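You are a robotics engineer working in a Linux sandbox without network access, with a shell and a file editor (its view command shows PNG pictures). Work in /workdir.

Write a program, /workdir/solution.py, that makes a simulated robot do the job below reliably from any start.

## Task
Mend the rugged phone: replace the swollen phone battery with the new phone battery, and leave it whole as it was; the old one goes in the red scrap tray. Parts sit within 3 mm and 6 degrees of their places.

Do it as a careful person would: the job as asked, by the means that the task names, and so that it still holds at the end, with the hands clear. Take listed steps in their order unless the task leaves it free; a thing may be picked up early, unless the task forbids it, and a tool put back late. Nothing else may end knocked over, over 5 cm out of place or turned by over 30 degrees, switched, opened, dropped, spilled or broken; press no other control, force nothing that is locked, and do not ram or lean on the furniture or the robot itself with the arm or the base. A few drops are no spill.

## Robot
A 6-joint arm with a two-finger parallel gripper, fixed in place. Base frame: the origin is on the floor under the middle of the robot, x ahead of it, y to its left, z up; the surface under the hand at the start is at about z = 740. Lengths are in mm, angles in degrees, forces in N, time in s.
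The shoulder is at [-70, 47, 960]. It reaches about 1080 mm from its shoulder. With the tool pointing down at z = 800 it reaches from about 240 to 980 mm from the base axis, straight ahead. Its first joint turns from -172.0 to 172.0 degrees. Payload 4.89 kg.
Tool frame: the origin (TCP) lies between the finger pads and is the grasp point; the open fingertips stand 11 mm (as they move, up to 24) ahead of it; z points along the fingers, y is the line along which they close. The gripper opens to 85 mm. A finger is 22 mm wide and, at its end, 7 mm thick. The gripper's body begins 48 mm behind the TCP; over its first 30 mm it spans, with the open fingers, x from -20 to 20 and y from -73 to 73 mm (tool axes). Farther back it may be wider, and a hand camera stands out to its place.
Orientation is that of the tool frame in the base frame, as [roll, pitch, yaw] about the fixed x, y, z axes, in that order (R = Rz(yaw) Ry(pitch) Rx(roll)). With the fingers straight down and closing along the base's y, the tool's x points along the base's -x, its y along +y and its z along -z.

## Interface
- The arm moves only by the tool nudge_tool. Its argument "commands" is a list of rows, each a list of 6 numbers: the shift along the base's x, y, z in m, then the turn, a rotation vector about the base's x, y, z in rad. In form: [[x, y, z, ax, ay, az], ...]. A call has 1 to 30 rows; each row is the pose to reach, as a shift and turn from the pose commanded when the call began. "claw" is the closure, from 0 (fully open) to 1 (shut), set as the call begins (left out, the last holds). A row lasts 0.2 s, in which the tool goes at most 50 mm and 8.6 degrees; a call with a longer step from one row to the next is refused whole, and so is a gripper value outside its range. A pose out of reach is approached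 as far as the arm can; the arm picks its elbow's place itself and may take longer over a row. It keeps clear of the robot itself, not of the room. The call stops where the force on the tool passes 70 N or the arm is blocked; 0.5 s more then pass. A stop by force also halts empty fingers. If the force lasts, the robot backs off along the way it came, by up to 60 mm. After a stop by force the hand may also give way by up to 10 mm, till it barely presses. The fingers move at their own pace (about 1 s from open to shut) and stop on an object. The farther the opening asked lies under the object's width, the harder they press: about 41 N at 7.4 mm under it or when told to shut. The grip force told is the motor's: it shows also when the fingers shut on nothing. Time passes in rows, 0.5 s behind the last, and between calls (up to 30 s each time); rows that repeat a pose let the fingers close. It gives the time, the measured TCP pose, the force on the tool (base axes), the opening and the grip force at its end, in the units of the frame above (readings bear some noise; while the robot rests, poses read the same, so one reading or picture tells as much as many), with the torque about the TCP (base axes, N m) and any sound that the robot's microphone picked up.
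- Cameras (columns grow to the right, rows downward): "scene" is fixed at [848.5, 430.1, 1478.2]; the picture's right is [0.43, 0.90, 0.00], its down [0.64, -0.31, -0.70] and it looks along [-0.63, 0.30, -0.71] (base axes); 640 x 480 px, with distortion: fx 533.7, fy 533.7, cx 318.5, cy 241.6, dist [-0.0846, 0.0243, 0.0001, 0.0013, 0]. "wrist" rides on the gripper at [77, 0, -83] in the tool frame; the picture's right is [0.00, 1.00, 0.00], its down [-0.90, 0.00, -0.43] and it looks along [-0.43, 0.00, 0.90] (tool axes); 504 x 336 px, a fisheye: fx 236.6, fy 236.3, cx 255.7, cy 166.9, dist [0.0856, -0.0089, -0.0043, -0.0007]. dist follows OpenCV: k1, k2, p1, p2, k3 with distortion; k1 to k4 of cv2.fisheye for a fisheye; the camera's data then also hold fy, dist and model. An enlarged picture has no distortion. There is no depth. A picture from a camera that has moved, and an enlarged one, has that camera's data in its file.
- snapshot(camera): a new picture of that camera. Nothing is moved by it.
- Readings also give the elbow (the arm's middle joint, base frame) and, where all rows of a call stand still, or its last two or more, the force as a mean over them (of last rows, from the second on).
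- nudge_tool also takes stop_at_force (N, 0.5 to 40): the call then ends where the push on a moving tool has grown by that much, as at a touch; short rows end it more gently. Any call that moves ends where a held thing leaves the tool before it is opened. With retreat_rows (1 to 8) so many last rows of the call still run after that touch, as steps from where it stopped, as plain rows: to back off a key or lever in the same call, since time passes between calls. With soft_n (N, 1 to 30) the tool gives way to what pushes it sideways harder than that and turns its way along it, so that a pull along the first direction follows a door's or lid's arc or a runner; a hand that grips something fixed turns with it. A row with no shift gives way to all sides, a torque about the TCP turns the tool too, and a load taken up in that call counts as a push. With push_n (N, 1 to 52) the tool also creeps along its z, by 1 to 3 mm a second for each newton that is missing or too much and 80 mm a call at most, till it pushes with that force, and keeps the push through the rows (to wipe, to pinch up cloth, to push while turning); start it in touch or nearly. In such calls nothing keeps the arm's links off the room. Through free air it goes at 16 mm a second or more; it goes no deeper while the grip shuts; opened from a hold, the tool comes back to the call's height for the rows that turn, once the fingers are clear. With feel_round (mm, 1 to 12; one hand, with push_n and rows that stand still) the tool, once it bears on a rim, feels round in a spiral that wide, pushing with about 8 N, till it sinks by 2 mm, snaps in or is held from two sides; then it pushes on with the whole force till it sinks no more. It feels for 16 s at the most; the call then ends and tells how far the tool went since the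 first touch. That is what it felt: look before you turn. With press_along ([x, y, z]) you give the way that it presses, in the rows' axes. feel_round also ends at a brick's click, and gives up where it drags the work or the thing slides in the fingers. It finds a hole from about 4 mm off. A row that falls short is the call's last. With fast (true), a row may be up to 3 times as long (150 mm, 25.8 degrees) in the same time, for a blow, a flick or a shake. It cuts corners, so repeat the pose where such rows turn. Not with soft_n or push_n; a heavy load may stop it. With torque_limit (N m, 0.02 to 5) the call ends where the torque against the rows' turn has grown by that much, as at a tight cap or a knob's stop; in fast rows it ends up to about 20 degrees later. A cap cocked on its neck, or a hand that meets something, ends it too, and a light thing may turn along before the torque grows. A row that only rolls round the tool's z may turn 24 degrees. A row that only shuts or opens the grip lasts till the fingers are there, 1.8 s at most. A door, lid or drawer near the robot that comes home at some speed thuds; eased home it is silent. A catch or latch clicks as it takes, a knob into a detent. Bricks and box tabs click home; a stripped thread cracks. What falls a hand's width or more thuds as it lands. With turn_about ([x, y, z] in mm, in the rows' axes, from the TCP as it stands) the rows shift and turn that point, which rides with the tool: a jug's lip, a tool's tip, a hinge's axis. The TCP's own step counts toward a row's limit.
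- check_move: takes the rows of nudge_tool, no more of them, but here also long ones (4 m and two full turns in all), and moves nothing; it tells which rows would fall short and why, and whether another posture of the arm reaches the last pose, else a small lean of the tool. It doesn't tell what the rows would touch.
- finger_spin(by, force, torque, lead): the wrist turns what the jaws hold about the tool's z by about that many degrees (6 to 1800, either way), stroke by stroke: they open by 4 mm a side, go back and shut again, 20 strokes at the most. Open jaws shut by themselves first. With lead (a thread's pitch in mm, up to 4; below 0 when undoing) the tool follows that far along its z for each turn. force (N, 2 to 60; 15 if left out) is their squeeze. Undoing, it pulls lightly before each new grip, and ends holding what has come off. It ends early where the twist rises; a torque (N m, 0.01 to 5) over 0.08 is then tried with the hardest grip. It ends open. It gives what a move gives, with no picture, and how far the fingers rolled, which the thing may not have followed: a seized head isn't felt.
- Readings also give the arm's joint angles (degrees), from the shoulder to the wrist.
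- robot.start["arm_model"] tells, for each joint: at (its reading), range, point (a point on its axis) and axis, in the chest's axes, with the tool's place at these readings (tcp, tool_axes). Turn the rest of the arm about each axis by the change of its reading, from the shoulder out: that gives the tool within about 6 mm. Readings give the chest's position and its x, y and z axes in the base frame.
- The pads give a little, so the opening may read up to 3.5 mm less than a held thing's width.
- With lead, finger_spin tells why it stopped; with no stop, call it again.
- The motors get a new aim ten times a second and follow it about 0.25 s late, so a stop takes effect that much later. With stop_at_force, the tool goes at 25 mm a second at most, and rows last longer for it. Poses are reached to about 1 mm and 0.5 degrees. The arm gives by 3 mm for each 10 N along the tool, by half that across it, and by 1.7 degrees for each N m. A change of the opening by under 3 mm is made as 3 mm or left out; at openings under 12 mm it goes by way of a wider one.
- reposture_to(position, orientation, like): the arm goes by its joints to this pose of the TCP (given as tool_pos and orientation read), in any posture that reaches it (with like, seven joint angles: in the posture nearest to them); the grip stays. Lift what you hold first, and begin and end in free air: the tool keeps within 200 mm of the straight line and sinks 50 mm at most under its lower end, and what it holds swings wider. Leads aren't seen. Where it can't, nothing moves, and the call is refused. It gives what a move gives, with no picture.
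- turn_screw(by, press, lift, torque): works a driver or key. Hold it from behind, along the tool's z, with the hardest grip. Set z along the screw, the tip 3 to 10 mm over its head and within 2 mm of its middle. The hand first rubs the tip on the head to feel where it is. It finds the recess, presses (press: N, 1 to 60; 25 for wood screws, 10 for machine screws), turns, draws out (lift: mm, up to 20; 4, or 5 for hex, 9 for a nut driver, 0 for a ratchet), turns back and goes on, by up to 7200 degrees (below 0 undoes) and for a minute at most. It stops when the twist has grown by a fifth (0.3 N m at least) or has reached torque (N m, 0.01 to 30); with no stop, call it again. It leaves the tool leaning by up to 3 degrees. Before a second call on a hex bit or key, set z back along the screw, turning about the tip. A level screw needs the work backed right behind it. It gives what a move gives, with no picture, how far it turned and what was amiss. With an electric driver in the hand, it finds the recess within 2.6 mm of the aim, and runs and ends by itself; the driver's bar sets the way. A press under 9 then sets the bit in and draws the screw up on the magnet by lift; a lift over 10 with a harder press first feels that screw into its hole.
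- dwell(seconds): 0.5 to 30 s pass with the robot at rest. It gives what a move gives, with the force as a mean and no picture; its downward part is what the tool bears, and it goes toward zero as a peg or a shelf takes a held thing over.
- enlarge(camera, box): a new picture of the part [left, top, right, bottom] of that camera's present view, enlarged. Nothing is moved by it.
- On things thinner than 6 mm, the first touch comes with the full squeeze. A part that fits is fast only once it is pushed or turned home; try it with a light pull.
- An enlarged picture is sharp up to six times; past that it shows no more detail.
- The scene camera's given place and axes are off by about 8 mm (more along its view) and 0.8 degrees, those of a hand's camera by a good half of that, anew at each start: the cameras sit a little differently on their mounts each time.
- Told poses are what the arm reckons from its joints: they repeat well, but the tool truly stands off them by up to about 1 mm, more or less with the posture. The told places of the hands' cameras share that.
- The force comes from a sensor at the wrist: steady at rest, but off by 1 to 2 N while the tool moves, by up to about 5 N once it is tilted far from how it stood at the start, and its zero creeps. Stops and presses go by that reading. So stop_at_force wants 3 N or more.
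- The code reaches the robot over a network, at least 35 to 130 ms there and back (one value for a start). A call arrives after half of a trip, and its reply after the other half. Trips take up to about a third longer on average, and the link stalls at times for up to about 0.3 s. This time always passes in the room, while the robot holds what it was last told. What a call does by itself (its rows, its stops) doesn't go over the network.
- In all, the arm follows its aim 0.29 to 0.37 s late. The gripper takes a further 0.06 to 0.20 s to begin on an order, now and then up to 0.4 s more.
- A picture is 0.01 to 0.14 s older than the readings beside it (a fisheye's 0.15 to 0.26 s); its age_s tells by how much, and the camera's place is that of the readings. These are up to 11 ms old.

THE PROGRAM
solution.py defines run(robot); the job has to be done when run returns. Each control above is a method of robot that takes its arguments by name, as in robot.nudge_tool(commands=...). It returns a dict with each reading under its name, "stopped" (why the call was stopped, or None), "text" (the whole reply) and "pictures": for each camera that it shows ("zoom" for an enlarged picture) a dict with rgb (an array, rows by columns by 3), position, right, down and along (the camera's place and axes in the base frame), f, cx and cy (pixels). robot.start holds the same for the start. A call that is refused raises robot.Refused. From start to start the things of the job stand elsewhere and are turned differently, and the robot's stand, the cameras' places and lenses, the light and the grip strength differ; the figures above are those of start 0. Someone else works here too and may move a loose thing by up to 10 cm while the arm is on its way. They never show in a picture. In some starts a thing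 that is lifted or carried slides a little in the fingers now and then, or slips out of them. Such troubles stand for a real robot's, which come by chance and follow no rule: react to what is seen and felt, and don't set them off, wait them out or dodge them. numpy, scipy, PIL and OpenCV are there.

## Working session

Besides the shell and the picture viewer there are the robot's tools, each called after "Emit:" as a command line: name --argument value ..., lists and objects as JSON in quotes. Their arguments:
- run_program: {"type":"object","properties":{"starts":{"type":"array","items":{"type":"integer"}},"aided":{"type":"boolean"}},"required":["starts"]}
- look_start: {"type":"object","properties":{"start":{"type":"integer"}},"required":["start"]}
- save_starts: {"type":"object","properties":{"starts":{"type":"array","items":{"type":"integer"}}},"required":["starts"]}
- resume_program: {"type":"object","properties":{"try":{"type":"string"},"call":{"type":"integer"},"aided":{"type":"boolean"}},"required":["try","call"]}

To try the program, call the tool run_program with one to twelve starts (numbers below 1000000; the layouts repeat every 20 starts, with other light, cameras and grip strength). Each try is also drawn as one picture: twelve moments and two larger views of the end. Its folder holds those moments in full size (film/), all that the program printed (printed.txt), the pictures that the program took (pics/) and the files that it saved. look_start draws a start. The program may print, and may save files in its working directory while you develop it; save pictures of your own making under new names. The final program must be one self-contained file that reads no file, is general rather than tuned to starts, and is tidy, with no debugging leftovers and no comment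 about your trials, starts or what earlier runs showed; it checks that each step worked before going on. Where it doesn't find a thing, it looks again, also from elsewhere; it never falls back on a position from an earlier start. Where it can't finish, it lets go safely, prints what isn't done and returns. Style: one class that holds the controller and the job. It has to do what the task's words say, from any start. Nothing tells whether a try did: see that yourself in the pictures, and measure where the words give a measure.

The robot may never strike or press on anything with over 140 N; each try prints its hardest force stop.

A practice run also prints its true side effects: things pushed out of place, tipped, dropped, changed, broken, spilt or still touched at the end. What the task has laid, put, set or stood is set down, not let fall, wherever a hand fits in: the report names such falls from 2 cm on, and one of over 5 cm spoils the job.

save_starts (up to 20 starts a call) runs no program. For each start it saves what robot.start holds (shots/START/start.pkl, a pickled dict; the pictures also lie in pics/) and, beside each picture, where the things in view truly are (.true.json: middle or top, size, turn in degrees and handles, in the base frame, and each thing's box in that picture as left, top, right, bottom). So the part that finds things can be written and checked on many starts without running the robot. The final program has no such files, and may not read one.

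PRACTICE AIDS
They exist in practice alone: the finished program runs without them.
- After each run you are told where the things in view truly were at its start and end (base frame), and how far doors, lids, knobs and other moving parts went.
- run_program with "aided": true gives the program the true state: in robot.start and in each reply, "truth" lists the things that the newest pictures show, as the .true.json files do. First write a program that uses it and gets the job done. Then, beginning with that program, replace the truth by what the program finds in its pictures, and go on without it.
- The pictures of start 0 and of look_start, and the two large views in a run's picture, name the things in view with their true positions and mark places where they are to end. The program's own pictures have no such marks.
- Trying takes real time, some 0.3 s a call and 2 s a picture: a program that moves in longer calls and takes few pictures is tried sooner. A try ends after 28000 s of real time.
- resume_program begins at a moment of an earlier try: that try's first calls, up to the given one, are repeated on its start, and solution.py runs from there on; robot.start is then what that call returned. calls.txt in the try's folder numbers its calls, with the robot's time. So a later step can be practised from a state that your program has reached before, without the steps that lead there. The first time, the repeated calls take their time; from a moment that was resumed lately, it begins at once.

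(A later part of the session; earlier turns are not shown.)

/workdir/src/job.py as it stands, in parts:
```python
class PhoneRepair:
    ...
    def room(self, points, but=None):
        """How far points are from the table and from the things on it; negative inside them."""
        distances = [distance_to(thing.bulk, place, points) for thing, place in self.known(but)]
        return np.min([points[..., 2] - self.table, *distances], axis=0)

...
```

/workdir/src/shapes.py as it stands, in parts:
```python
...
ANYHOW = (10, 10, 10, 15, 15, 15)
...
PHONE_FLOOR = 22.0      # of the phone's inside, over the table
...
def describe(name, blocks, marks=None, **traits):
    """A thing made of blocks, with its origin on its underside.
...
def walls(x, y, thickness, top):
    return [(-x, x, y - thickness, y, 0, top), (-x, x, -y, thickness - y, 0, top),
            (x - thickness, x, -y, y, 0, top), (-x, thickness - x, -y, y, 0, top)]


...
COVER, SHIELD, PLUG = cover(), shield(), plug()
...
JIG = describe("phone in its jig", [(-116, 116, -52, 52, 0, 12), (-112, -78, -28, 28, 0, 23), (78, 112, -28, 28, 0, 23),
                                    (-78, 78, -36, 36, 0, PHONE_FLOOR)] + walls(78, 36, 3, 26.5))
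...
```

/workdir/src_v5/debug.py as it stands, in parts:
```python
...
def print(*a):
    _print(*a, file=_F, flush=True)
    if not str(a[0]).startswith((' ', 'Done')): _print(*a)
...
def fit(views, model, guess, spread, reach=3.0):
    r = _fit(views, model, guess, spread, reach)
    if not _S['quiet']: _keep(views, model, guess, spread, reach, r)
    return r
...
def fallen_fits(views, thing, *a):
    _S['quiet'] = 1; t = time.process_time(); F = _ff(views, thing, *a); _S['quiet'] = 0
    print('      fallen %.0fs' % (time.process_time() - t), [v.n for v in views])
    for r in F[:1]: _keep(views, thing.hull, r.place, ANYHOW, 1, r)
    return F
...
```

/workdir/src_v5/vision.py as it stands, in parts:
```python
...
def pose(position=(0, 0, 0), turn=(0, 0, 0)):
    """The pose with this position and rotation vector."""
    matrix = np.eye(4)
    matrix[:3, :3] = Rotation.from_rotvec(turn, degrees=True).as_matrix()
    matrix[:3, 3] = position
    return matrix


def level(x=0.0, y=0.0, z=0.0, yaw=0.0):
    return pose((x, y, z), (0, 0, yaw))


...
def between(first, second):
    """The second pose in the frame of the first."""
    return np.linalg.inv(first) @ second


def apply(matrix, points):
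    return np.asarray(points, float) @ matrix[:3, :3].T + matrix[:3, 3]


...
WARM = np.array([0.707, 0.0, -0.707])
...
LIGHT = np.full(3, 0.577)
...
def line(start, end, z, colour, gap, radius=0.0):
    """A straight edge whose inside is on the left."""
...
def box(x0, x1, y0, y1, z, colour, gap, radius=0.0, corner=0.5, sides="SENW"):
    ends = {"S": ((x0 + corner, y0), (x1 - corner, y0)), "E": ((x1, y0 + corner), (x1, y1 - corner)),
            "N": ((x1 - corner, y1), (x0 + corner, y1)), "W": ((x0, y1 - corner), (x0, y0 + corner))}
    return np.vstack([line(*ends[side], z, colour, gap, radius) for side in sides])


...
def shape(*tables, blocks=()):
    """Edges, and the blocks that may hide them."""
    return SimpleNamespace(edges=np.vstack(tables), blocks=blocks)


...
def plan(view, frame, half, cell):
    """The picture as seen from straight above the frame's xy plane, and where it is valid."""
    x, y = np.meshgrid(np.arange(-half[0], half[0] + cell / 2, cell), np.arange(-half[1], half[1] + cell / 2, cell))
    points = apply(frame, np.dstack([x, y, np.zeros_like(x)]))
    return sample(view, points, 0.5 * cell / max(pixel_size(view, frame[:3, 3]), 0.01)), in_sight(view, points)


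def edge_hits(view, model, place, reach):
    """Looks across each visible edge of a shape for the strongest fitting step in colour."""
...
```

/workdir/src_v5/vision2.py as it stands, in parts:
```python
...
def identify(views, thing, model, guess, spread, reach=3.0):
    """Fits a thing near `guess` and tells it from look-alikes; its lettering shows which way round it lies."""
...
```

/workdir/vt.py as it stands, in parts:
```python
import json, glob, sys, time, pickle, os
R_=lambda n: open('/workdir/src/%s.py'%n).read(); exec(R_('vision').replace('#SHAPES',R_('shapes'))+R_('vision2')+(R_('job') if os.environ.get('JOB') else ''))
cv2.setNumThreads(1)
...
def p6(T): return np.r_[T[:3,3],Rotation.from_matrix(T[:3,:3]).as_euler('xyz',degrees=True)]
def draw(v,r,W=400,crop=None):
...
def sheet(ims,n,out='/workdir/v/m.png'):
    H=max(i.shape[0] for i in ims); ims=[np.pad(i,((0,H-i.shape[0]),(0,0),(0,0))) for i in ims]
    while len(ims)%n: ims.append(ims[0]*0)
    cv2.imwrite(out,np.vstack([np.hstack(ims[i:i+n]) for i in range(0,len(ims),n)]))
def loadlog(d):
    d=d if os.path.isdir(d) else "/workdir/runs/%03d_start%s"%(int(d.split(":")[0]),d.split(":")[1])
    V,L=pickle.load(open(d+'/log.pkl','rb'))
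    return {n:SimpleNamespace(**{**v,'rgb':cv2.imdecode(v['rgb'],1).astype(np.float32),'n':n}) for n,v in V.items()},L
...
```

View /workdir/runs/031_start10/film.png

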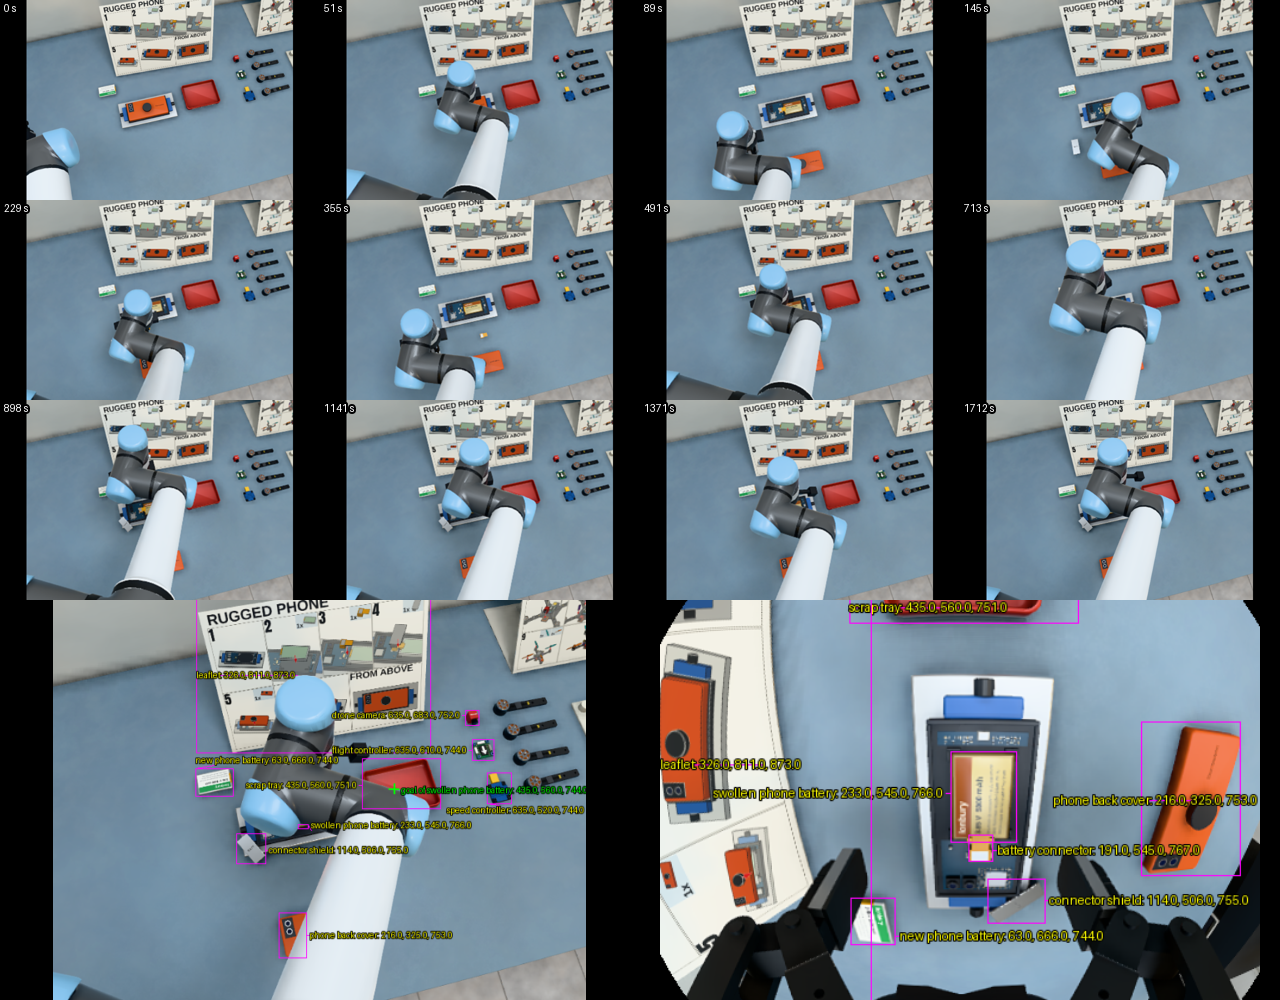

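```bash
cd /workdir && sed -n '225,234p;250,262p;524,535p' runs/031_start10/log.txt | cut -c1-330; sed -n '775,830p' runs/031_start10/log.txt | grep -v " 0.5 score" | cut -c1-200; echo; grep -n "CROWD\|PLAN.*battery c\|Trying" runs/031_start12/log.txt runs/031_start15/log.txt runs/031_start5/log.txt runs/031_start7/log.txt runs/031_start18/log.txt| cut -c1-220
```

```text
  PLAN 1s battery connector axis 1 grasp [-27.21, -74.96, 8.5, -0.0, -0.0, 1.05] room -0.5 goal [32.5, -114.0, 8.5, 0.0, -0.0, 0.0] part [32.5, -114.0, -22.0, 0.0, 0.0, 0.0]
  > pick
    #115 t180 [-16.9, -74.7, 58.2, -0.2, 0.1, -0.16] err [0.4, -0.1, 0.2] F [0.0, 0.1, 0.5] op 85.1 0.1 j6 58.2  
    #116 t182 [-27.0, -75.07, 58.2, -0.2, 0.1, 0.84] err [0.2, -0.1, 0.2] F [0.3, -0.1, 0.6] op 27.8 0.0 j6 58.3  
    #117 t183 [-27.1, -74.97, 17.7, -0.2, 0.1, 0.84] err [0.1, -0.0, 0.2] F [0.4, -0.2, 0.4] op 27.8 0.0 j6 58.3  
    #118 t184 [-27.1, -74.97, 17.8, -0.2, 0.1, 0.84] err [0.1, -0.0, 0.3] F [0.5, 0.3, 0.6] op 27.8 0.0 j6 58.3  
    #119 t186 [-26.6, -74.77, 9.0, -0.2, 0.1, 0.84] err [0.6, 0.2, 0.5] F [0.1, -0.1, 0.3] op 27.8 0.1 j6 58.3  
    #120 t188 [-26.3, -74.28, 10.9, -0.1, 0.0, 0.84] err [0.9, 0.7, 2.4] F [0.0, 0.1, 5.7] op 0.0 31.3 j6 58.3  
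    #121 t190 [-26.3, -74.28, 11.1, -0.2, 0.1, 0.84] err [0.9, 0.7, 2.6] F [0.0, 0.0, 0.7] op 26.6 0.1 j6 58.3  
Trying again: the fingers didn't close on the battery connector.
  PLAN 2s battery connector axis 1 grasp [-27.48, -74.24, 8.5, -0.0, 0.0, 0.65] room -0.5 goal [32.5, -114.0, 8.5, 0.0, -0.0, 0.0] part [32.5, -114.0, -22.0, 0.0, 0.0, 0.0]
  > pick
    #129 t201 [-17.4, -75.4, 58.2, -0.1, 0.1, 1.04] err [-0.2, -0.6, 0.2] F [-0.2, -0.1, 0.4] op 85.1 0.1 j6 57.1  
    #130 t202 [-27.0, -74.17, 58.1, -0.1, 0.1, 0.54] err [0.5, 0.1, 0.1] F [-0.2, 0.1, 0.4] op 26.6 0.0 j6 58.7  
    #131 t204 [-27.0, -74.87, 18.0, -0.1, 0.1, 0.54] err [0.5, -0.6, 0.5] F [-0.2, 0.2, 0.8] op 26.6 0.0 j6 58.7  
    #132 t205 [-27.0, -74.87, 18.0, -0.1, 0.1, 0.54] err [0.5, -0.6, 0.5] F [0.3, 0.0, 1.0] op 26.6 0.0 j6 58.7  
    #133 t206 [-28.0, -73.47, 18.0, -0.1, 0.1, 0.54] err [-0.2, 0.3, 0.5] F [0.4, -0.1, 0.6] op 26.6 0.0 j6 58.8  
    #134 t208 [-27.3, -74.77, 17.8, -0.1, 0.1, 0.54] err [0.2, -0.4, 0.3] F [0.1, -0.2, 0.9] op 26.6 0.0 j6 58.7  
    #135 t209 [-27.1, -73.87, 18.0, -0.1, 0.1, 0.54] err [0.5, 0.1, 0.5] F [0.2, -0.2, 1.0] op 26.6 0.0 j6 58.7  
    #136 t211 [-27.0, -74.67, 8.9, -0.1, 0.1, 0.54] err [0.6, -0.7, 0.4] F [0.0, 0.0, 1.0] op 26.6 0.0 j6 58.7  
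    #137 t213 [-26.8, -74.27, 10.6, -0.1, -0.1, 0.54] err [0.8, -0.3, 2.1] F [0.3, -0.1, 5.7] op 0.0 32.1 j6 58.7  
    #138 t216 [-26.9, -74.17, 10.8, -0.1, 0.1, 0.54] err [0.7, -0.2, 2.3] F [-0.2, 0.3, 0.1] op 26.6 0.1 j6 58.6  
Trying again: the fingers didn't close on the battery connector.
  PLAN 2s battery connector axis 1 grasp [32.33, -114.0, 8.5, -0.0, -0.0, 0.32] room -1.5 goal [96.5, -116.0, 8.5, 0.0, -0.0, 0.0] part [96.5, -116.0, -22.0, 0.0, 0.0, 0.0]
  > pick
    #263 t402 [42.49, -114.07, 58.2, 0.3, 0.1, 0.34] err [0.2, -0.0, 0.2] F [0.1, 0.3, 0.3] op 85.1 0.1 j6 48.8  
    #264 t403 [32.19, -113.94, 57.8, 0.2, 0.1, 0.44] err [-0.1, 0.1, -0.2] F [0.3, 0.4, -0.1] op 27.8 0.0 j6 49.8  
    #265 t405 [32.39, -113.34, 17.5, 0.2, 0.1, 0.34] err [0.1, 0.7, 0.0] F [0.1, 0.3, 0.3] op 27.8 0.0 j6 49.8  
    #266 t406 [32.49, -113.24, 17.6, 0.2, 0.1, 0.34] err [0.2, 0.8, 0.1] F [0.2, 0.4, 0.5] op 27.8 0.1 j6 49.8  
    #267 t407 [32.49, -113.24, 17.6, 0.2, 0.1, 0.34] err [0.3, 1.3, 0.1] F [0.1, 0.4, 0.4] op 27.8 0.0 j6 49.8  
    #268 t409 [32.19, -114.44, 17.5, 0.2, 0.1, 0.34] err [0.1, 0.6, 0.0] F [0.1, 0.4, 0.7] op 27.8 0.0 j6 49.7  
    #269 t410 [32.19, -114.24, 8.7, 0.2, 0.1, 0.34] err [0.1, 0.8, 0.2] F [0.1, -0.1, 0.3] op 27.8 0.0 j6 49.7  
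    #270 t412 [32.79, -114.14, 11.0, 0.1, 0.1, 0.34] err [0.0, 0.0, 0.0] F [0.2, -0.3, 1.6] op 0.0 31.7 j6 49.8 stopped in row 1: the force on the tool passed its limit at 70 N (the readings are from af 
    #271 t414 [32.79, -114.14, 11.1, 0.2, 0.1, 0.34] err [0.0, 0.0, 0.1] F [0.3, 0.3, 0.4] op 26.6 0.1 j6 49.7  
Trying again: the fingers didn't close on the battery connector.
      fit connector shield marks pic [61] 5 score 0.99 [-150.06, -115.47, -22.9, 0.0, -0.27, 0.3]
  GRIP connector shield [2.87, 0.24, -26.53, -0.2, 0.13, -0.14]
    #378 t587 [-153.22, -115.72, 12.9, 0.2, -0.4, 0.44] err [-0.1, -0.3, -0.2] F [0.3, -0.1, -0.1] op 57.4 41.2 j6 71.7  
  > insert
    #379 t589 [-153.02, -115.92, 45.7, 0.2, -0.4, 0.44] err [0.1, -0.5, 0.1] F [-0.4, 0.1, -0.2] op 57.0 40.8 j6 71.7  
    #380 t594 [-59.08, -32.08, 45.0, 0.4, -0.3, 0.44] err [-0.1, -0.1, 0.0] F [-0.3, -0.2, 0.1] op 65.1 0.1 j6 64.4  
    #381 t594 [-59.08, -32.08, 45.0, 0.4, -0.3, 0.44] err [-0.1, -0.1, 0.0] F [-0.3, -0.2, 0.1] op 65.1 0.1 j6 64.4  
Trying again: the connector shield slipped out of the fingers.
  > free_spots connector shield
    #382 t595 [-58.98, -32.08, 57.7, 0.5, -0.3, 0.44] err [0.0, -0.1, -0.5] F [0.1, -0.2, 0.5] op 65.1 0.0 j6 64.4  
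    #383 t597 [26.94, -168.42, 237.7, -0.1, 0.0, -0.06] err [-0.3, 0.2, -0.3] F [-0.3, 0.0, 0.1] op 85.1 0.2 j6 45.9  
  SPOTS [[-150.0, -118.0], [-116.0, -168.0], [102.0, -120.0]]
  > observe connector shield
  > survey connector shield
    #385 t600 [-4.18, -31.14, 113.1, -0.1, 0.0, -0.06] err [-0.2, 0.4, 0.1] F [-0.3, -0.2, 0.4] op 85.1 0.0 j6 59.5  
    #387 t602 [-4.39, -141.24, 113.5, -0.1, 0.0, -0.06] err [-0.4, 0.3, 0.5] F [-0.3, 0.2, 0.3] op 85.1 0.0 j6 51.8  
    #389 t604 [-104.28, -31.76, 113.3, -0.1, 0.0, -0.06] err [-0.3, -0.2, 0.3] F [0.1, 0.0, 0.1] op 85.1 0.0 j6 69.7  
      fallen 19s [63, 64, 65]
      fit connector shield hull pic [63, 64, 65] 10 score 0.15 [10.31, -7.53, 10.1, 1.72, 0.09, 90.4]
  SURVEY connector shield None
  > survey connector shield
    #391 t628 [-107.28, -31.45, 112.8, 0.1, -0.1, 156.64] err [0.2, 0.1, -0.2] F [-0.1, -0.1, 0.3] op 85.1 0.1 j6 -86.7  
    #392 t629 [-108.38, -31.05, 112.7, 0.1, -0.1, -179.96] err [-0.4, 0.5, -0.3] F [0.3, -0.3, 0.2] op 85.1 0.1 j6 -109.9  
    #394 t631 [-107.91, 64.85, 112.8, 0.1, -0.1, -179.96] err [0.1, -0.1, -0.2] F [-0.1, -0.1, -0.1] op 85.1 0.0 j6 -106.8  
    #396 t634 [-8.08, -31.23, 112.9, 0.1, -0.1, -179.96] err [-0.1, 0.4, -0.1] F [-0.3, 0.4, 0.5] op 85.1 0.1 j6 -120.2  
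      fallen 21s [66, 67, 68]
      fit connector shield hull pic [66, 67, 68] 10 score 0.23 [-99.3, 23.74, 5.42, 6.41, 51.32, 2.78]
  SURVEY connector shield None
  > survey connector shield
    #398 t659 [-4.38, -31.64, 112.7, -0.1, -0.1, 23.34] err [0.1, -0.0, -0.3] F [-0.4, 0.1, 0.2] op 85.1 0.0 j6 36.2  
    #399 t661 [-3.58, -31.84, 112.7, -0.1, -0.1, 0.34] err [0.4, -0.3, -0.3] F [0.0, 0.2, 0.3] op 85.1 0.0 j6 59.1  
    #401 t662 [-3.59, -141.34, 113.2, -0.0, -0.1, -0.16] err [0.4, 0.2, 0.2] F [0.0, 0.4, 0.3] op 85.1 0.0 j6 51.9  
    #403 t665 [-104.28, -31.36, 113.0, -0.0, -0.1, -0.16] err [-0.3, 0.2, 0.0] F [0.2, -0.3, 0.2] op 85.1 0.0 j6 69.9  
      fallen 16s [69, 70, 71]
      fit connector shield hull pic [69, 70, 71] 10 score 0.15 [-45.66, -32.42, 15.46, -113.78, 57.52, 150.86]
  SURVEY connector shield None
  > survey connector shield
    #405 t686 [-107.08, -31.75, 113.4, 0.0, 0.0, 156.54] err [0.4, -0.2, 0.4] F [0.1, 0.3, 0.3] op 85.1 0.0 j6 -86.6  
    #406 t687 [-108.18, -31.25, 113.4, 0.0, -0.0, -179.86] err [-0.2, 0.3, 0.4] F [0.4, -0.1, 0.4] op 85.1 0.0 j6 -110.0  
    #408 t689 [-107.81, 65.25, 112.7, 0.0, -0.0, -179.86] err [0.2, 0.3, -0.3] F [-0.2, 0.1, 0.4] op 85.1 0.2 j6 -106.8  
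    #410 t691 [-8.18, -31.73, 112.5, 0.0, -0.0, -179.86] err [-0.2, -0.1, -0.5] F [0.0, 0.4, 0.7] op 85.1 0.1 j6 -120.3  
      fallen 17s [72, 73, 74]
      fit connector shield hull pic [72, 73, 74] 10 score 0.09 [-36.53, -21.45, 22.58, 54.44, -10.45, 88.86]
  SURVEY connector shield None
    #412 t713 [-32.48, -31.36, 195.8, 0.2, 0.1, 23.34] err [-0.2, 0.2, 0.2] F [-0.1, 0.5, 0.6] op 85.1 0.1 j6 38.8  
    #413 t715 [-36.58, -31.45, 207.9, 0.2, -0.0, 0.14] err [-0.6, 0.1, -0.1] F [0.1, -0.1, -0.1] op 85.1 0.1 j6 62.4  
  > recognise connector shield
      fit connector shield marks pic [75] 10 score 0.95 [-96.35, -41.1, -21.25, 0.03, -0.01, 28.62]

runs/031_start12/log.txt:149:  PLAN 0s battery connector axis 1 grasp [-27.29, 0.26, 28.7, -0.0, -0.0, -0.07] room 2.2 goal [32.0, -116.0, 6.7, 0.0, -0.0, -0.0] part [32.5, -116.0, -22.0, -0.0, 0.0, 0.0]
runs/031_start12/log.txt:175:CROWD jig gap 14.6
runs/031_start12/log.txt:188:  PLAN 2s battery connector axis 0 grasp [40.67, -112.57, 5.14, 0.0, 9.17, 90.14] room 2.0 goal [-13.29, -78.81, 5.14, 0.0, 9.17, -75.0] part [-6.9, -73.69, -22.0, 0.0, 0.0, -165.0]
runs/031_start12/log.txt:222:  PLAN 2s battery connector axis 1 grasp [-10.77, -73.99, 8.5, -0.0, -0.0, 15.07] room -0.5 goal [45.5, -118.0, 8.5, 0.0, -0.0, -0.0] part [49.5, -118.0, -22.0, -0.0, 0.0, 180.0]
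runs/031_start12/log.txt:229:Trying again: the fingers found no room beside the battery connector.
runs/031_start12/log.txt:245:  PLAN 1s battery connector axis 1 grasp [-10.74, -73.89, 8.5, -0.0, -0.0, 15.03] room -0.5 goal [47.5, -116.0, 8.5, 0.0, -0.0, -0.0] part [51.5, -116.0, -22.0, -0.0, 0.0, 180.0]
runs/031_start12/log.txt:252:Trying again: the fingers found no room beside the battery connector.
runs/031_start12/log.txt:268:  PLAN 2s battery connector axis 1 grasp [-10.84, -73.99, 8.5, -0.0, -0.0, 15.04] room -0.5 goal [45.5, -118.0, 8.5, 0.0, -0.0, -0.0] part [49.5, -118.0, -22.0, -0.0, 0.0, 180.0]
runs/031_start12/log.txt:277:Trying again: the fingers found no room beside the battery connector.
runs/031_start12/log.txt:293:  PLAN 2s battery connector axis 0 grasp [-13.45, -77.92, 5.14, 0.0, -9.17, 105.05] room 2.0 goal [42.0, -121.29, 5.14, 0.0, -9.17, 90.0] part [49.5, -118.0, -22.0, 0.0, -0.0, -180.0]
runs/031_start12/log.txt:415:  PLAN 0s battery connector axis 1 grasp [-27.28, 0.04, 28.7, -0.0, 0.0, -0.23] room 2.2 goal [32.0, -116.0, 6.7, 0.0, -0.0, -0.0] part [32.5, -116.0, -22.0, 0.0, 0.0, -0.0]
runs/031_start12/log.txt:453:CROWD gap 17.6 0
runs/031_start15/log.txt:150:  PLAN 0s battery connector axis 1 grasp [-27.0, -0.03, 28.7, -0.0, -0.0, -0.08] room 2.2 goal [32.0, -114.0, 6.7, 0.0, -0.0, -0.0] part [32.5, -114.0, -22.0, 0.0, 0.0, 0.0]
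runs/031_start15/log.txt:176:CROWD jig gap 15.5
runs/031_start15/log.txt:189:  PLAN 2s battery connector axis 0 grasp [39.38, -110.97, 5.14, 0.0, 9.17, 89.95] room 2.0 goal [-7.25, -73.23, 5.14, 0.0, 9.17, 90.0] part [-14.75, -76.52, -22.0, 0.0, 0.0, -0.0]
runs/031_start15/log.txt:224:  PLAN 1s battery connector axis 1 grasp [-14.31, -75.99, 8.5, -0.0, 0.0, 0.37] room -0.5 goal [40.5, -118.0, 8.5, 0.0, -0.0, -0.0] part [40.5, -118.0, -22.0, 0.0, 0.0, 0.0]
runs/031_start15/log.txt:233:Trying again: the fingers didn't close on the battery connector.
runs/031_start15/log.txt:266:  PLAN 1s battery connector axis 0 grasp [-7.91, -72.25, 5.14, -0.0, -9.17, 85.99] room 2.0 goal [42.0, -123.29, 5.14, 0.0, -9.17, 90.0] part [34.5, -120.0, -22.0, 0.0, 0.0, 0.0]
runs/031_start15/log.txt:387:  PLAN 0s battery connector axis 1 grasp [-27.36, -0.03, 28.7, 0.0, -0.0, 0.09] room 2.2 goal [32.0, -114.0, 6.7, 0.0, -0.0, -0.0] part [32.5, -114.0, -22.0, 0.0, 0.0, -0.0]
runs/031_start15/log.txt:425:CROWD gap 12.5 0
runs/031_start15/log.txt:469:  PLAN 1s battery connector axis 1 grasp [32.71, -114.37, 8.5, -0.0, -0.0, 0.16] room -0.6 goal [96.5, -116.0, 8.5, 0.0, -0.0, -0.0] part [96.5, -116.0, -22.0, 0.0, 0.0, 0.0]
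runs/031_start5/log.txt:153:  PLAN 0s battery connector axis 1 grasp [-27.44, 0.17, 28.7, -0.0, -0.0, -0.06] room 2.2 goal [32.0, -116.0, 6.7, -0.0, -0.0, 0.0] part [32.5, -116.0, -22.0, 0.0, 0.0, 0.0]
runs/031_start5/log.txt:179:CROWD jig gap 7.4
runs/031_start5/log.txt:192:  PLAN 2s battery connector axis 0 grasp [39.67, -112.68, 5.14, -0.0, 9.17, 89.99] room 2.0 goal [19.68, -65.08, 5.14, 0.0, 9.17, 90.0] part [12.18, -68.36, -22.0, -0.0, 0.0, -0.0]
runs/031_start5/log.txt:224:  PLAN 1s battery connector axis 0 grasp [20.77, -67.7, 5.4, 0.0, 0.0, 90.0] room 2.2 goal [40.0, -124.0, 5.4, 0.0, -0.0, -90.0] part [47.5, -124.0, -22.0, 0.0, 0.0, -180.0]
runs/031_start5/log.txt:356:  PLAN 0s battery connector axis 1 grasp [-27.71, 0.32, 28.7, 0.0, -0.0, 0.04] room 2.2 goal [32.0, -116.0, 6.7, -0.0, -0.0, 0.0] part [32.5, -116.0, -22.0, 0.0, 0.0, 0.0]
runs/031_start5/log.txt:392:CROWD gap 13.4 -25
runs/031_start5/log.txt:458:  PLAN 1s battery connector axis 1 grasp [51.74, -114.14, 0.9, 0.0, 55.0, -0.01] room -0.4 goal [107.09, -102.0, 0.9, 0.0, 55.0, 0.0] part [88.5, -102.0, -22.0, 0.0, 0.0, -0.0]
runs/031_start7/log.txt:152:  PLAN 0s battery connector axis 1 grasp [-27.2, -0.11, 28.7, 0.0, -0.0, -0.09] room 2.2 goal [32.0, -114.0, 6.7, 0.0, -0.0, 0.0] part [32.5, -114.0, -22.0, 0.0, 0.0, 0.0]
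runs/031_start7/log.txt:178:CROWD jig gap 8.1
runs/031_start7/log.txt:191:  PLAN 2s battery connector axis 0 grasp [39.46, -110.63, 5.14, 0.0, 9.17, 89.99] room 2.0 goal [-9.91, -65.81, 5.14, 0.0, 9.17, 90.0] part [-17.41, -69.1, -22.0, 0.0, 0.0, -0.0]
runs/031_start7/log.txt:226:  PLAN 1s battery connector axis 0 grasp [-9.41, -69.21, 5.4, 0.0, 0.0, 90.0] room 2.2 goal [40.0, -116.0, 5.4, 0.0, -0.0, 90.0] part [32.5, -116.0, -22.0, 0.0, 0.0, -0.0]
runs/031_start7/log.txt:344:  PLAN 0s battery connector axis 1 grasp [-27.06, -0.32, 28.7, 0.0, -0.0, 0.14] room 2.2 goal [32.0, -114.0, 6.7, 0.0, -0.0, 0.0] part [32.5, -114.0, -22.0, 0.0, 0.0, 0.0]
runs/031_start7/log.txt:379:CROWD gap 16.1 0
runs/031_start7/log.txt:426:  PLAN 2s battery connector axis 1 grasp [31.82, -114.11, 4.0, -0.0, 0.0, 0.15] room -0.4 goal [94.5, -104.0, 4.0, 0.0, -0.0, 0.0] part [94.5, -104.0, -22.0, 0.0, 0.0, 0.0]
runs/031_start18/log.txt:152:  PLAN 0s battery connector axis 1 grasp [-27.52, 0.26, 28.7, -0.0, -0.0, -0.06] room 2.2 goal [32.0, -114.0, 6.7, 0.0, -0.0, 0.0] part [32.5, -114.0, -22.0, 0.0, 0.0, 0.0]
runs/031_start18/log.txt:178:CROWD jig gap 6.4
runs/031_start18/log.txt:191:  PLAN 2s battery connector axis 0 grasp [39.82, -110.61, 5.14, 0.0, 9.17, 90.05] room 2.0 goal [-49.36, -64.13, 5.14, 0.0, 9.17, 90.0] part [-56.86, -67.42, -22.0, -0.0, 0.0, -0.0]
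runs/031_start18/log.txt:223:  PLAN 1s battery connector axis 0 grasp [-48.98, -67.71, 5.4, 0.0, 0.0, 89.18] room 2.2 goal [40.0, -114.0, 5.4, 0.0, -0.0, 90.0] part [32.5, -114.0, -22.0, -0.0, 0.0, 0.0]
runs/031_start18/log.txt:344:  PLAN 0s battery connector axis 1 grasp [-27.4, 0.44, 28.7, 0.0, -0.0, 0.16] room 2.2 goal [32.0, -114.0, 6.7, 0.0, -0.0, 0.0] part [32.5, -114.0, -22.0, 0.0, 0.0, -0.0]
runs/031_start18/log.txt:382:CROWD gap 14.1 0
```

```bash
cd /workdir && sed -n '829,850p' runs/031_start10/log.txt | cut -c1-200; python3 - <<'E'
from vt import *
V,L=loadlog('31:10')
ph=[e for e in L if e['phone'] is not None][-1]['phone']
c=apply(ph,(-96,-39,-5)); ims=[]
for n in (63,64,65,66,67,68,75,76):
    im=draw(V[n],None,400,(c,50)); cv2.putText(im,str(n),(5,20),0,.7,(0,255,255),2); ims.append(im)
sheet(ims,4)
E
```

```text
  > recognise connector shield
      fit connector shield marks pic [75] 10 score 0.95 [-96.35, -41.1, -21.25, 0.03, -0.01, 28.62]
      fit connector shield marks pic [75] 10 score 0.54 [-142.3, 123.87, -19.02, -0.06, -0.18, 91.81]
      fit connector shield marks pic [75] 10 score 0.88 [-45.6, -19.92, -16.73, 0.02, 0.0, -90.51]
      fit connector shield marks pic [75] 10 score 0.75 [-153.99, 129.07, -26.12, 0.03, 0.18, 90.13]
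      fit connector shield marks pic [75] 10 score 0.84 [-139.5, 113.37, -25.32, 0.03, -0.11, -90.54]
      fit connector shield marks pic [76] 10 score 0.68 [-96.02, -41.36, -21.6, 0.07, -0.01, 29.24]
      likeness 1.31
      likeness 0.59
  > measure connector shield
    #416 t717 [-87.5, -36.71, 58.3, 0.0, 0.0, 29.44] err [-0.2, -0.2, 0.3] F [-0.1, 0.1, 0.3] op 85.1 0.0 j6 38.2  
    #417 t719 [-87.5, -36.81, 53.1, 0.1, 0.0, 29.44] err [-0.2, -0.3, 0.1] F [-0.2, 0.3, 0.0] op 85.1 0.0 j6 38.2  
      fit connector shield marks pic [77] 0.15 score 0.50 [-97.85, -42.12, -10.0, 0.0, -0.0, 24.19]
      likeness 1.43
      likeness 0.47
      fit connector shield marks pic [77] 10 score 0.82 [-98.23, -40.8, -8.15, 12.35, -3.91, 27.43]
  MEASURE connector shield None
    #419 t720 [-87.2, -36.81, 57.9, 0.1, -0.1, 29.44] err [0.1, -0.3, -0.1] F [0.0, 0.4, -0.1] op 85.1 0.1 j6 38.2  
    #420 t722 [20.06, 20.0, 208.2, 0.3, -0.0, -0.16] err [0.1, -0.0, 0.2] F [-0.3, 0.1, -0.1] op 85.1 0.1 j6 60.1  
  > recognise connector shield
      fit connector shield marks pic [78] 10 score 0.50 [-97.05, 20.5, -15.65, -0.0, 0.05, -1.87]
      fit connector shield marks pic [78] 10 score 0.56 [100.26, -22.18, -21.31, -0.01, 0.05, -1.12]
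```

View /workdir/v/m.png

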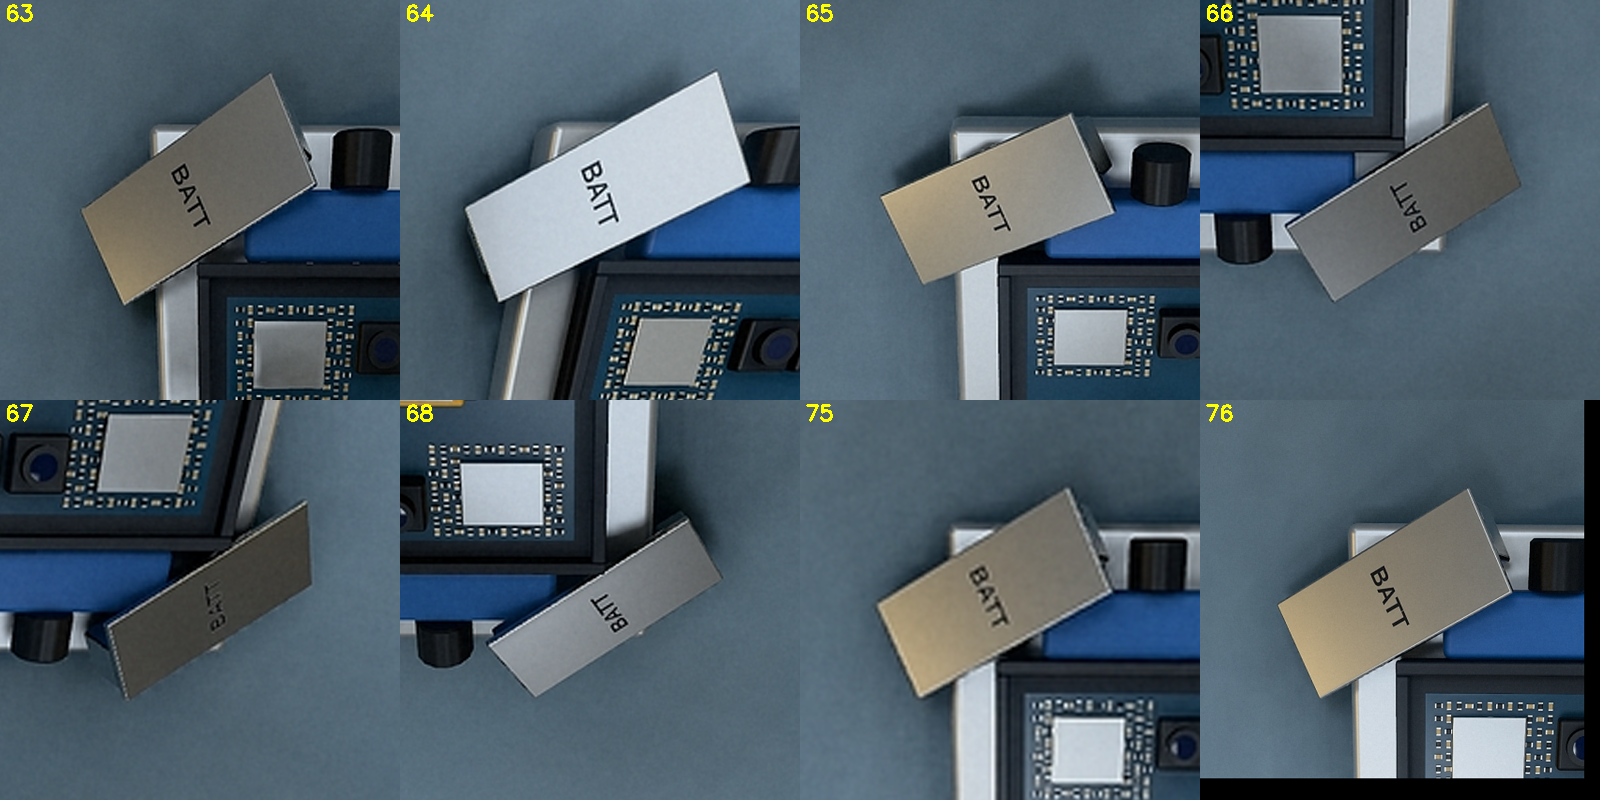

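```bash
cd /workdir && cat > t24.py <<'E'
import os; os.environ['JOB']='1'
from vt import *
V,L=loadlog('31:10')
e=[e for e in L if 63 in e['ns']][0]; ph=e['phone']
j=object.__new__(PhoneRepair); j.phone=ph; j.bench=ph@level(z=-22); j.table=j.bench[2,3]
j.places={JIG.name:j.bench}
views=[V[n] for n in (63,64,65)]
r=identify(views,SHIELD,SHIELD.hull,fit(views,SHIELD.hull,ph@pose((-98.2,-40.8,-8.15))@level(yaw=27.4)@pose(turn=(12,-4,0)),ANYHOW,5).place,ANYHOW,2)
print(r.score,p6(between(ph,r.place)),j.room(apply(r.place,SHIELD.hull.edges[:,:3])).min())
F=fallen_fits(views,SHIELD,apply(j.bench,(-57,-32,15)),70,lambda p:j.room(p,SHIELD))
print([(round(f.score,2),p6(between(ph,f.place))) for f in F[:2]])
ims=[]
for n,x in ((75,-95),(78,-95),(78,95)):
  for z in (-10,1):
    im=plan(V[n],ph@level(x,0,z),(30,55),.2)[0][::-1,:,::-1].astype(np.uint8).copy()
    for k in range(-30,31,10): cv2.line(im,(150+k*5,0),(150+k*5,12),(0,255,255)); cv2.putText(im,str(x+k),(135+k*5,24),0,.35,(0,255,255))
    for k in range(-50,51,10): cv2.line(im,(0,275-k*5),(12,275-k*5),(0,255,255)); cv2.putText(im,str(k),(14,279-k*5),0,.35,(0,255,255))
    ims.append(im)
sheet(ims,6)
E
python3 t24.py
```

```text
0.62 [-95.1  -37.11 -12.63  14.57 -14.38  25.64] -7.54904365974437
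[(np.float64(0.3), array([-100.82,  -42.49,   -4.53,   16.14,   30.63,   37.5 ])), (np.float64(0.25), array([-93.29, -34.98,  -0.36,  16.1 , -22.2 ,  22.93]))]
```

View /workdir/v/m.png

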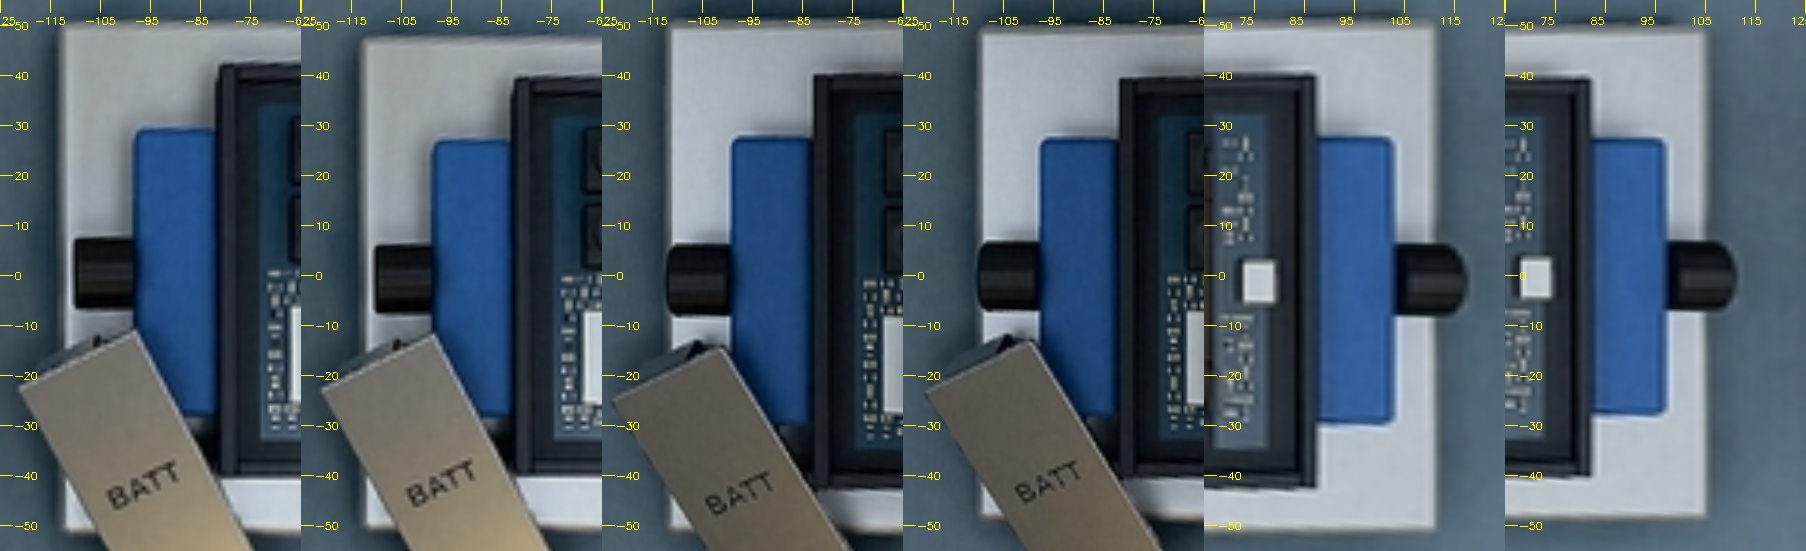

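```bash
cd /workdir && sed -n '222,229p;245,252p' runs/031_start12/log.txt | cut -c1-200; cat > t25.py <<'E'
from vt import *
from scipy.optimize import minimize
for run,ns in (('31:10',(63,64,65,66,67,68,69,70,71,72,73,74,75,78)),):
  V,L=loadlog(run); ph=[e for e in L if e['phone'] is not None][-1]['phone']
  views=[V[n] for n in ns]
  def meas(name,a,b,h,col,sides='SENW',x0=None):
    out=[]
    for dz in np.arange(-4,4.1,1):
        m=shape(box(-a if x0 is None else x0,a,-b,b,h+dz,col,3,corner=4,sides=sides)); offs=[]
        for v in views:
            s=edge_hits(v,m,ph,2.5)
            if not s: continue
            ray=np.column_stack([(s.pixels-v.centre)/v.f,np.ones(len(s.pixels))]); C=between(ph,v.camera); d=ray@C[:3,:3].T
            p=C[:3,3]+d*((h+dz-C[2,3])/d[:,2])[:,None]
            for q,r,w in zip(p,s.points,s.weight):
                if w>.7: offs.append((0,np.sign(r[0]),abs(q[0])) if abs(abs(r[1])-b)>.01 else (1,np.sign(r[1]),abs(q[1])))
        o=np.array(offs); res=[]
        for ax in (0,1):
            for sg in (-1,1):
                k=o[(o[:,0]==ax)&(o[:,1]==sg),2]
                if len(k)>5: res.append('%s%s %.1f±%.2f'%('-+'[sg>0],'xy'[ax],np.median(k),np.median(abs(k-np.median(k)))))
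        print(name,h+dz,*res)
  meas('base',112,50,-10,LIGHT); meas('wall',82,40,4,-LIGHT); meas('clamp',98,28,1,-WARM,x0=83,sides='SEN')
E
python3 t25.py
```

```text
  PLAN 2s battery connector axis 1 grasp [-10.77, -73.99, 8.5, -0.0, -0.0, 15.07] room -0.5 goal [45.5, -118.0, 8.5, 0.0, -0.0, -0.0] part [49.5, -118.0, -22.0, -0.0, 0.0, 180.0]
  > pick
    #112 t175 [1.96, -71.34, 58.1, 0.3, 0.1, 14.98] err [-0.7, -0.5, 0.1] F [0.0, -0.3, 0.4] op 85.2 0.0 j6 35.8  
    #113 t177 [-10.84, -74.04, 58.4, 0.4, 0.0, 14.98] err [-0.1, -0.0, 0.4] F [0.3, 0.7, 0.6] op 27.3 0.0 j6 36.7  
    #114 t178 [-10.74, -74.14, 17.7, 0.4, 0.0, 14.98] err [0.0, -0.1, 0.2] F [-0.5, -0.1, 0.5] op 27.3 0.0 j6 36.7  
    #115 t180 [-10.74, -74.14, 17.8, 0.4, 0.0, 14.98] err [0.0, -0.1, 0.3] F [-0.3, 0.0, 0.5] op 27.3 0.0 j6 36.7  
    #116 t181 [-10.84, -74.34, 12.4, 0.4, 0.0, 14.98] err [0.0, 0.0, 0.0] F [-0.3, 0.2, 0.8] op 27.3 0.0 j6 36.7 stopped in row 4: the force on the tool changed by as much as was asked; the commanded 
Trying again: the fingers found no room beside the battery connector.
  PLAN 1s battery connector axis 1 grasp [-10.74, -73.89, 8.5, -0.0, -0.0, 15.03] room -0.5 goal [47.5, -116.0, 8.5, 0.0, -0.0, -0.0] part [51.5, -116.0, -22.0, -0.0, 0.0, 180.0]
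  > pick
    #124 t190 [2.46, -70.34, 58.2, 0.1, 0.0, 14.98] err [-0.3, 0.0, 0.2] F [-0.6, 0.3, 0.2] op 85.2 0.2 j6 36.0  
    #125 t192 [-10.54, -73.74, 58.2, 0.1, 0.0, 14.98] err [0.2, 0.2, 0.2] F [-0.1, 0.0, 0.1] op 27.6 0.0 j6 36.8  
    #126 t193 [-10.54, -73.64, 17.9, 0.1, 0.0, 14.98] err [0.2, 0.3, 0.4] F [-0.1, 0.3, 1.1] op 27.6 0.1 j6 36.8  
    #127 t194 [-10.54, -73.64, 17.9, 0.1, 0.0, 14.98] err [0.2, 0.3, 0.4] F [-0.8, 0.2, 0.7] op 27.6 0.1 j6 36.8  
    #128 t196 [-10.84, -73.74, 12.8, 0.2, 0.0, 14.98] err [0.0, 0.0, 0.0] F [0.3, 0.0, 1.6] op 27.6 0.1 j6 36.8 stopped in row 4: the force on the tool changed by as much as was asked; the commanded p
Trying again: the fingers found no room beside the battery connector.
base -14.0 -x 112.3±0.88 +x 113.2±0.07 -y 50.7±0.61 +y 51.5±0.98
base -13.0 -x 112.1±0.92 +x 112.5±0.14 -y 50.6±0.45 +y 51.2±0.97
base -12.0 -x 111.9±0.46 +x 112.0±0.33 -y 50.6±0.35 +y 50.9±0.72
base -11.0 -x 111.8±0.36 +x 111.4±0.42 -y 50.5±0.41 +y 50.6±0.53
base -10.0 -x 111.6±0.54 +x 110.7±0.42 -y 50.3±0.48 +y 50.4±0.59
base -9.0 -x 111.6±0.88 +x 109.6±0.51 -y 50.3±0.50 +y 50.4±0.39
base -8.0 -x 111.7±1.09 +x 109.8±0.15 -y 50.2±0.45 +y 50.2±0.25
base -7.0 -x 111.9±1.07 +x 109.3±0.11 -y 50.0±0.42 +y 49.8±0.24
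base -6.0 -x 112.0±1.23 +x 108.9±0.02 -y 49.9±0.30 +y 49.4±0.22
wall 0.0 -x 83.2±0.32 +x 82.9±0.49 -y 40.0±0.28 +y 41.0±0.23
wall 1.0 -x 83.2±0.18 +x 82.5±0.42 -y 40.0±0.28 +y 40.6±0.22
wall 2.0 -x 82.9±0.47 +x 82.1±0.31 -y 39.8±0.20 +y 40.2±0.21
wall 3.0 -x 82.7±0.70 +x 81.0±0.16 -y 39.7±0.26 +y 39.8±0.22
wall 4.0 -x 82.4±0.86 +x 80.3±0.69 -y 39.7±0.22 +y 39.5±0.17
wall 5.0 -x 82.1±1.16 +x 79.7±1.15 -y 39.6±0.18 +y 39.1±0.21
wall 6.0 -x 81.8±0.98 +x 79.6±0.67 -y 39.5±0.18 +y 38.8±0.16
wall 7.0 -x 81.7±0.73 +x 79.9±0.04 -y 39.5±0.15 +y 38.4±0.12
wall 8.0 -x 82.1±0.99 +x 79.5±0.06 -y 39.5±0.23 +y 38.1±0.09
clamp -3.0 +x 99.2±0.12 -y 28.2±0.46 +y 27.8±0.54
clamp -2.0 +x 98.7±0.35 -y 28.2±0.20 +y 27.7±0.45
clamp -1.0 +x 98.1±0.53 -y 28.2±0.09 +y 27.3±0.09
clamp 0.0 +x 97.6±0.08 -y 28.1±0.09 +y 27.2±0.06
clamp 1.0 +x 96.3±0.10 -y 27.8±0.11 +y 27.2±0.21
clamp 2.0 +x 96.1±0.44
clamp 3.0 +x 96.0±0.05
clamp 4.0 +x 95.5±0.01
clamp 5.0
```

```bash
cd /workdir && cat > /tmp/ed.py <<'E'
def edit(p,*pairs):
    p='/workdir/src/'+p+'.py'; s=open(p).read()
    for a,b in pairs:
        assert s.count(a)==1,(a,s.count(a)); s=s.replace(a,b)
    open(p,'w').write(s)
E
cp /tmp/ed.py ed.py; python3 - <<'E'
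from ed import edit
edit('shapes',
('''JIG = describe("phone in its jig", [(-116, 116, -52, 52, 0, 12), (-112, -78, -28, 28, 0, 23), (78, 112, -28, 28, 0, 23),
                                    (-78, 78, -36, 36, 0, PHONE_FLOOR)] + walls(78, 36, 3, 26.5))
''','''JIG = describe("phone in its jig", [(-113, 113, -52, 52, 0, 12), *walls(82.5, 40, 4, 26.5),
                                    *((-x, x, -y, y, 0, PHONE_FLOOR) for x, y in ((82, 40), (98, 28), (110, 7)))])
'''))
E
python3 t24.py; cat t17.py | head -40; cat t16.py | head -30
```

```text
0.62 [-95.1  -37.11 -12.63  14.57 -14.38  25.64] 0.8694596142689761
[(np.float64(0.62), array([-95.1 , -37.11, -12.63,  14.57, -14.36,  25.63])), (np.float64(0.62), array([-95.18, -37.15, -12.65,  14.59, -13.95,  25.72]))]
import os; os.environ['JOB']='1'
from vt import *
import glob,collections
R=collections.defaultdict(list)
j=object.__new__(PhoneRepair); j.tool=lambda:np.eye(4)
for d in sorted(glob.glob('runs/01[89]_start*')+glob.glob('runs/02[01]_start*')):
    key='%d:%s'%(int(d[5:8]),d.split('start')[1]); V,L=loadlog(key); seen=set()
    for e in L:
        if tuple(e['spread'])==(0.3,0.5,0.7,0.2,1,2) and e['ns'][0] not in seen:
            n=e['ns'][0]; seen.add(n); v=V[n]; v.camera=e['cameras'][0]; th=NAMED[e['name']]; g=e['guess']
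            j.grip=SimpleNamespace(part=th,in_hand=g); j.look_at=lambda *a:v; t=time.time()
            ok=j.check_grip(CARRIED,1.5); o=p6(between(g,j.grip.in_hand))
            if not ok or abs(o[:3]).max()>0.7: print(key,n,th.name[:9],ok,o,'%.1fs'%(time.time()-t))
            else: R[th.name].append(o)
for k,A in R.items():
    A=np.array(A); print(k,len(A),A.mean(0).round(2),'sd',A.std(0).round(2))
from vt import *
import glob,collections
R=collections.defaultdict(list)
for d in sorted(glob.glob('runs/01[89]_start*')+glob.glob('runs/02[01]_start*')):
    key='%d:%s'%(int(d[5:8]),d.split('start')[1]); V,L=loadlog(key); seen=set()
    for e in L:
        if tuple(e['spread'])==(0.3,0.5,0.7,0.2,1,2) and e['ns'][0] not in seen:
            n=e['ns'][0]; seen.add(n); v=V[n]; v.camera=e['cameras'][0]; th=NAMED[e['name']]; g=e['guess']
            S=(0.3,0.5,0.7,0.2,1,2)
            Z=[fit([v],th.marks,g@level(z=-s),S,1.5) for s in np.arange(0,8,1.2)]
            X=[fit([v],th.marks,g@level(x=s),(0.7,0.5,0.3,0.2,1,2),1.5) for s in np.arange(-6,6.1,1.2)]
            z=max(Z,key=lambda r:r.score); x=max(X,key=lambda r:r.score); b=max((z,x),key=lambda r:r.score)
            f=fit([v],th.marks,b.place,(5,0.5,5,0.2,1,2),1.5)
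            o=lambda r:'%.2f %s'%(r.score,p6(between(g,r.place))[[0,1,2,4,5]].round(1))
            if Z[0].score<0.75 or abs(between(g,b.place)[:3,3]).max()>0.8: print(key,n,th.name[:9],'s0 %.2f'%Z[0].score,'| z',o(z),'| x',o(x),'| free',o(f))
            else: R[th.name].append(np.r_[Z[0].score,p6(between(g,f.place)),p6(between(g,b.place))])
for k,A in R.items():
    A=np.array(A); print(k,len(A),'min score %.2f'%A[:,0].min(),'\n  free mean',A[:,1:7].mean(0).round(2),'sd',A[:,1:7].std(0).round(2),'\n  best mean',A[:,7:].mean(0).round(2),'sd',A[:,7:].std(0).round(2))
```

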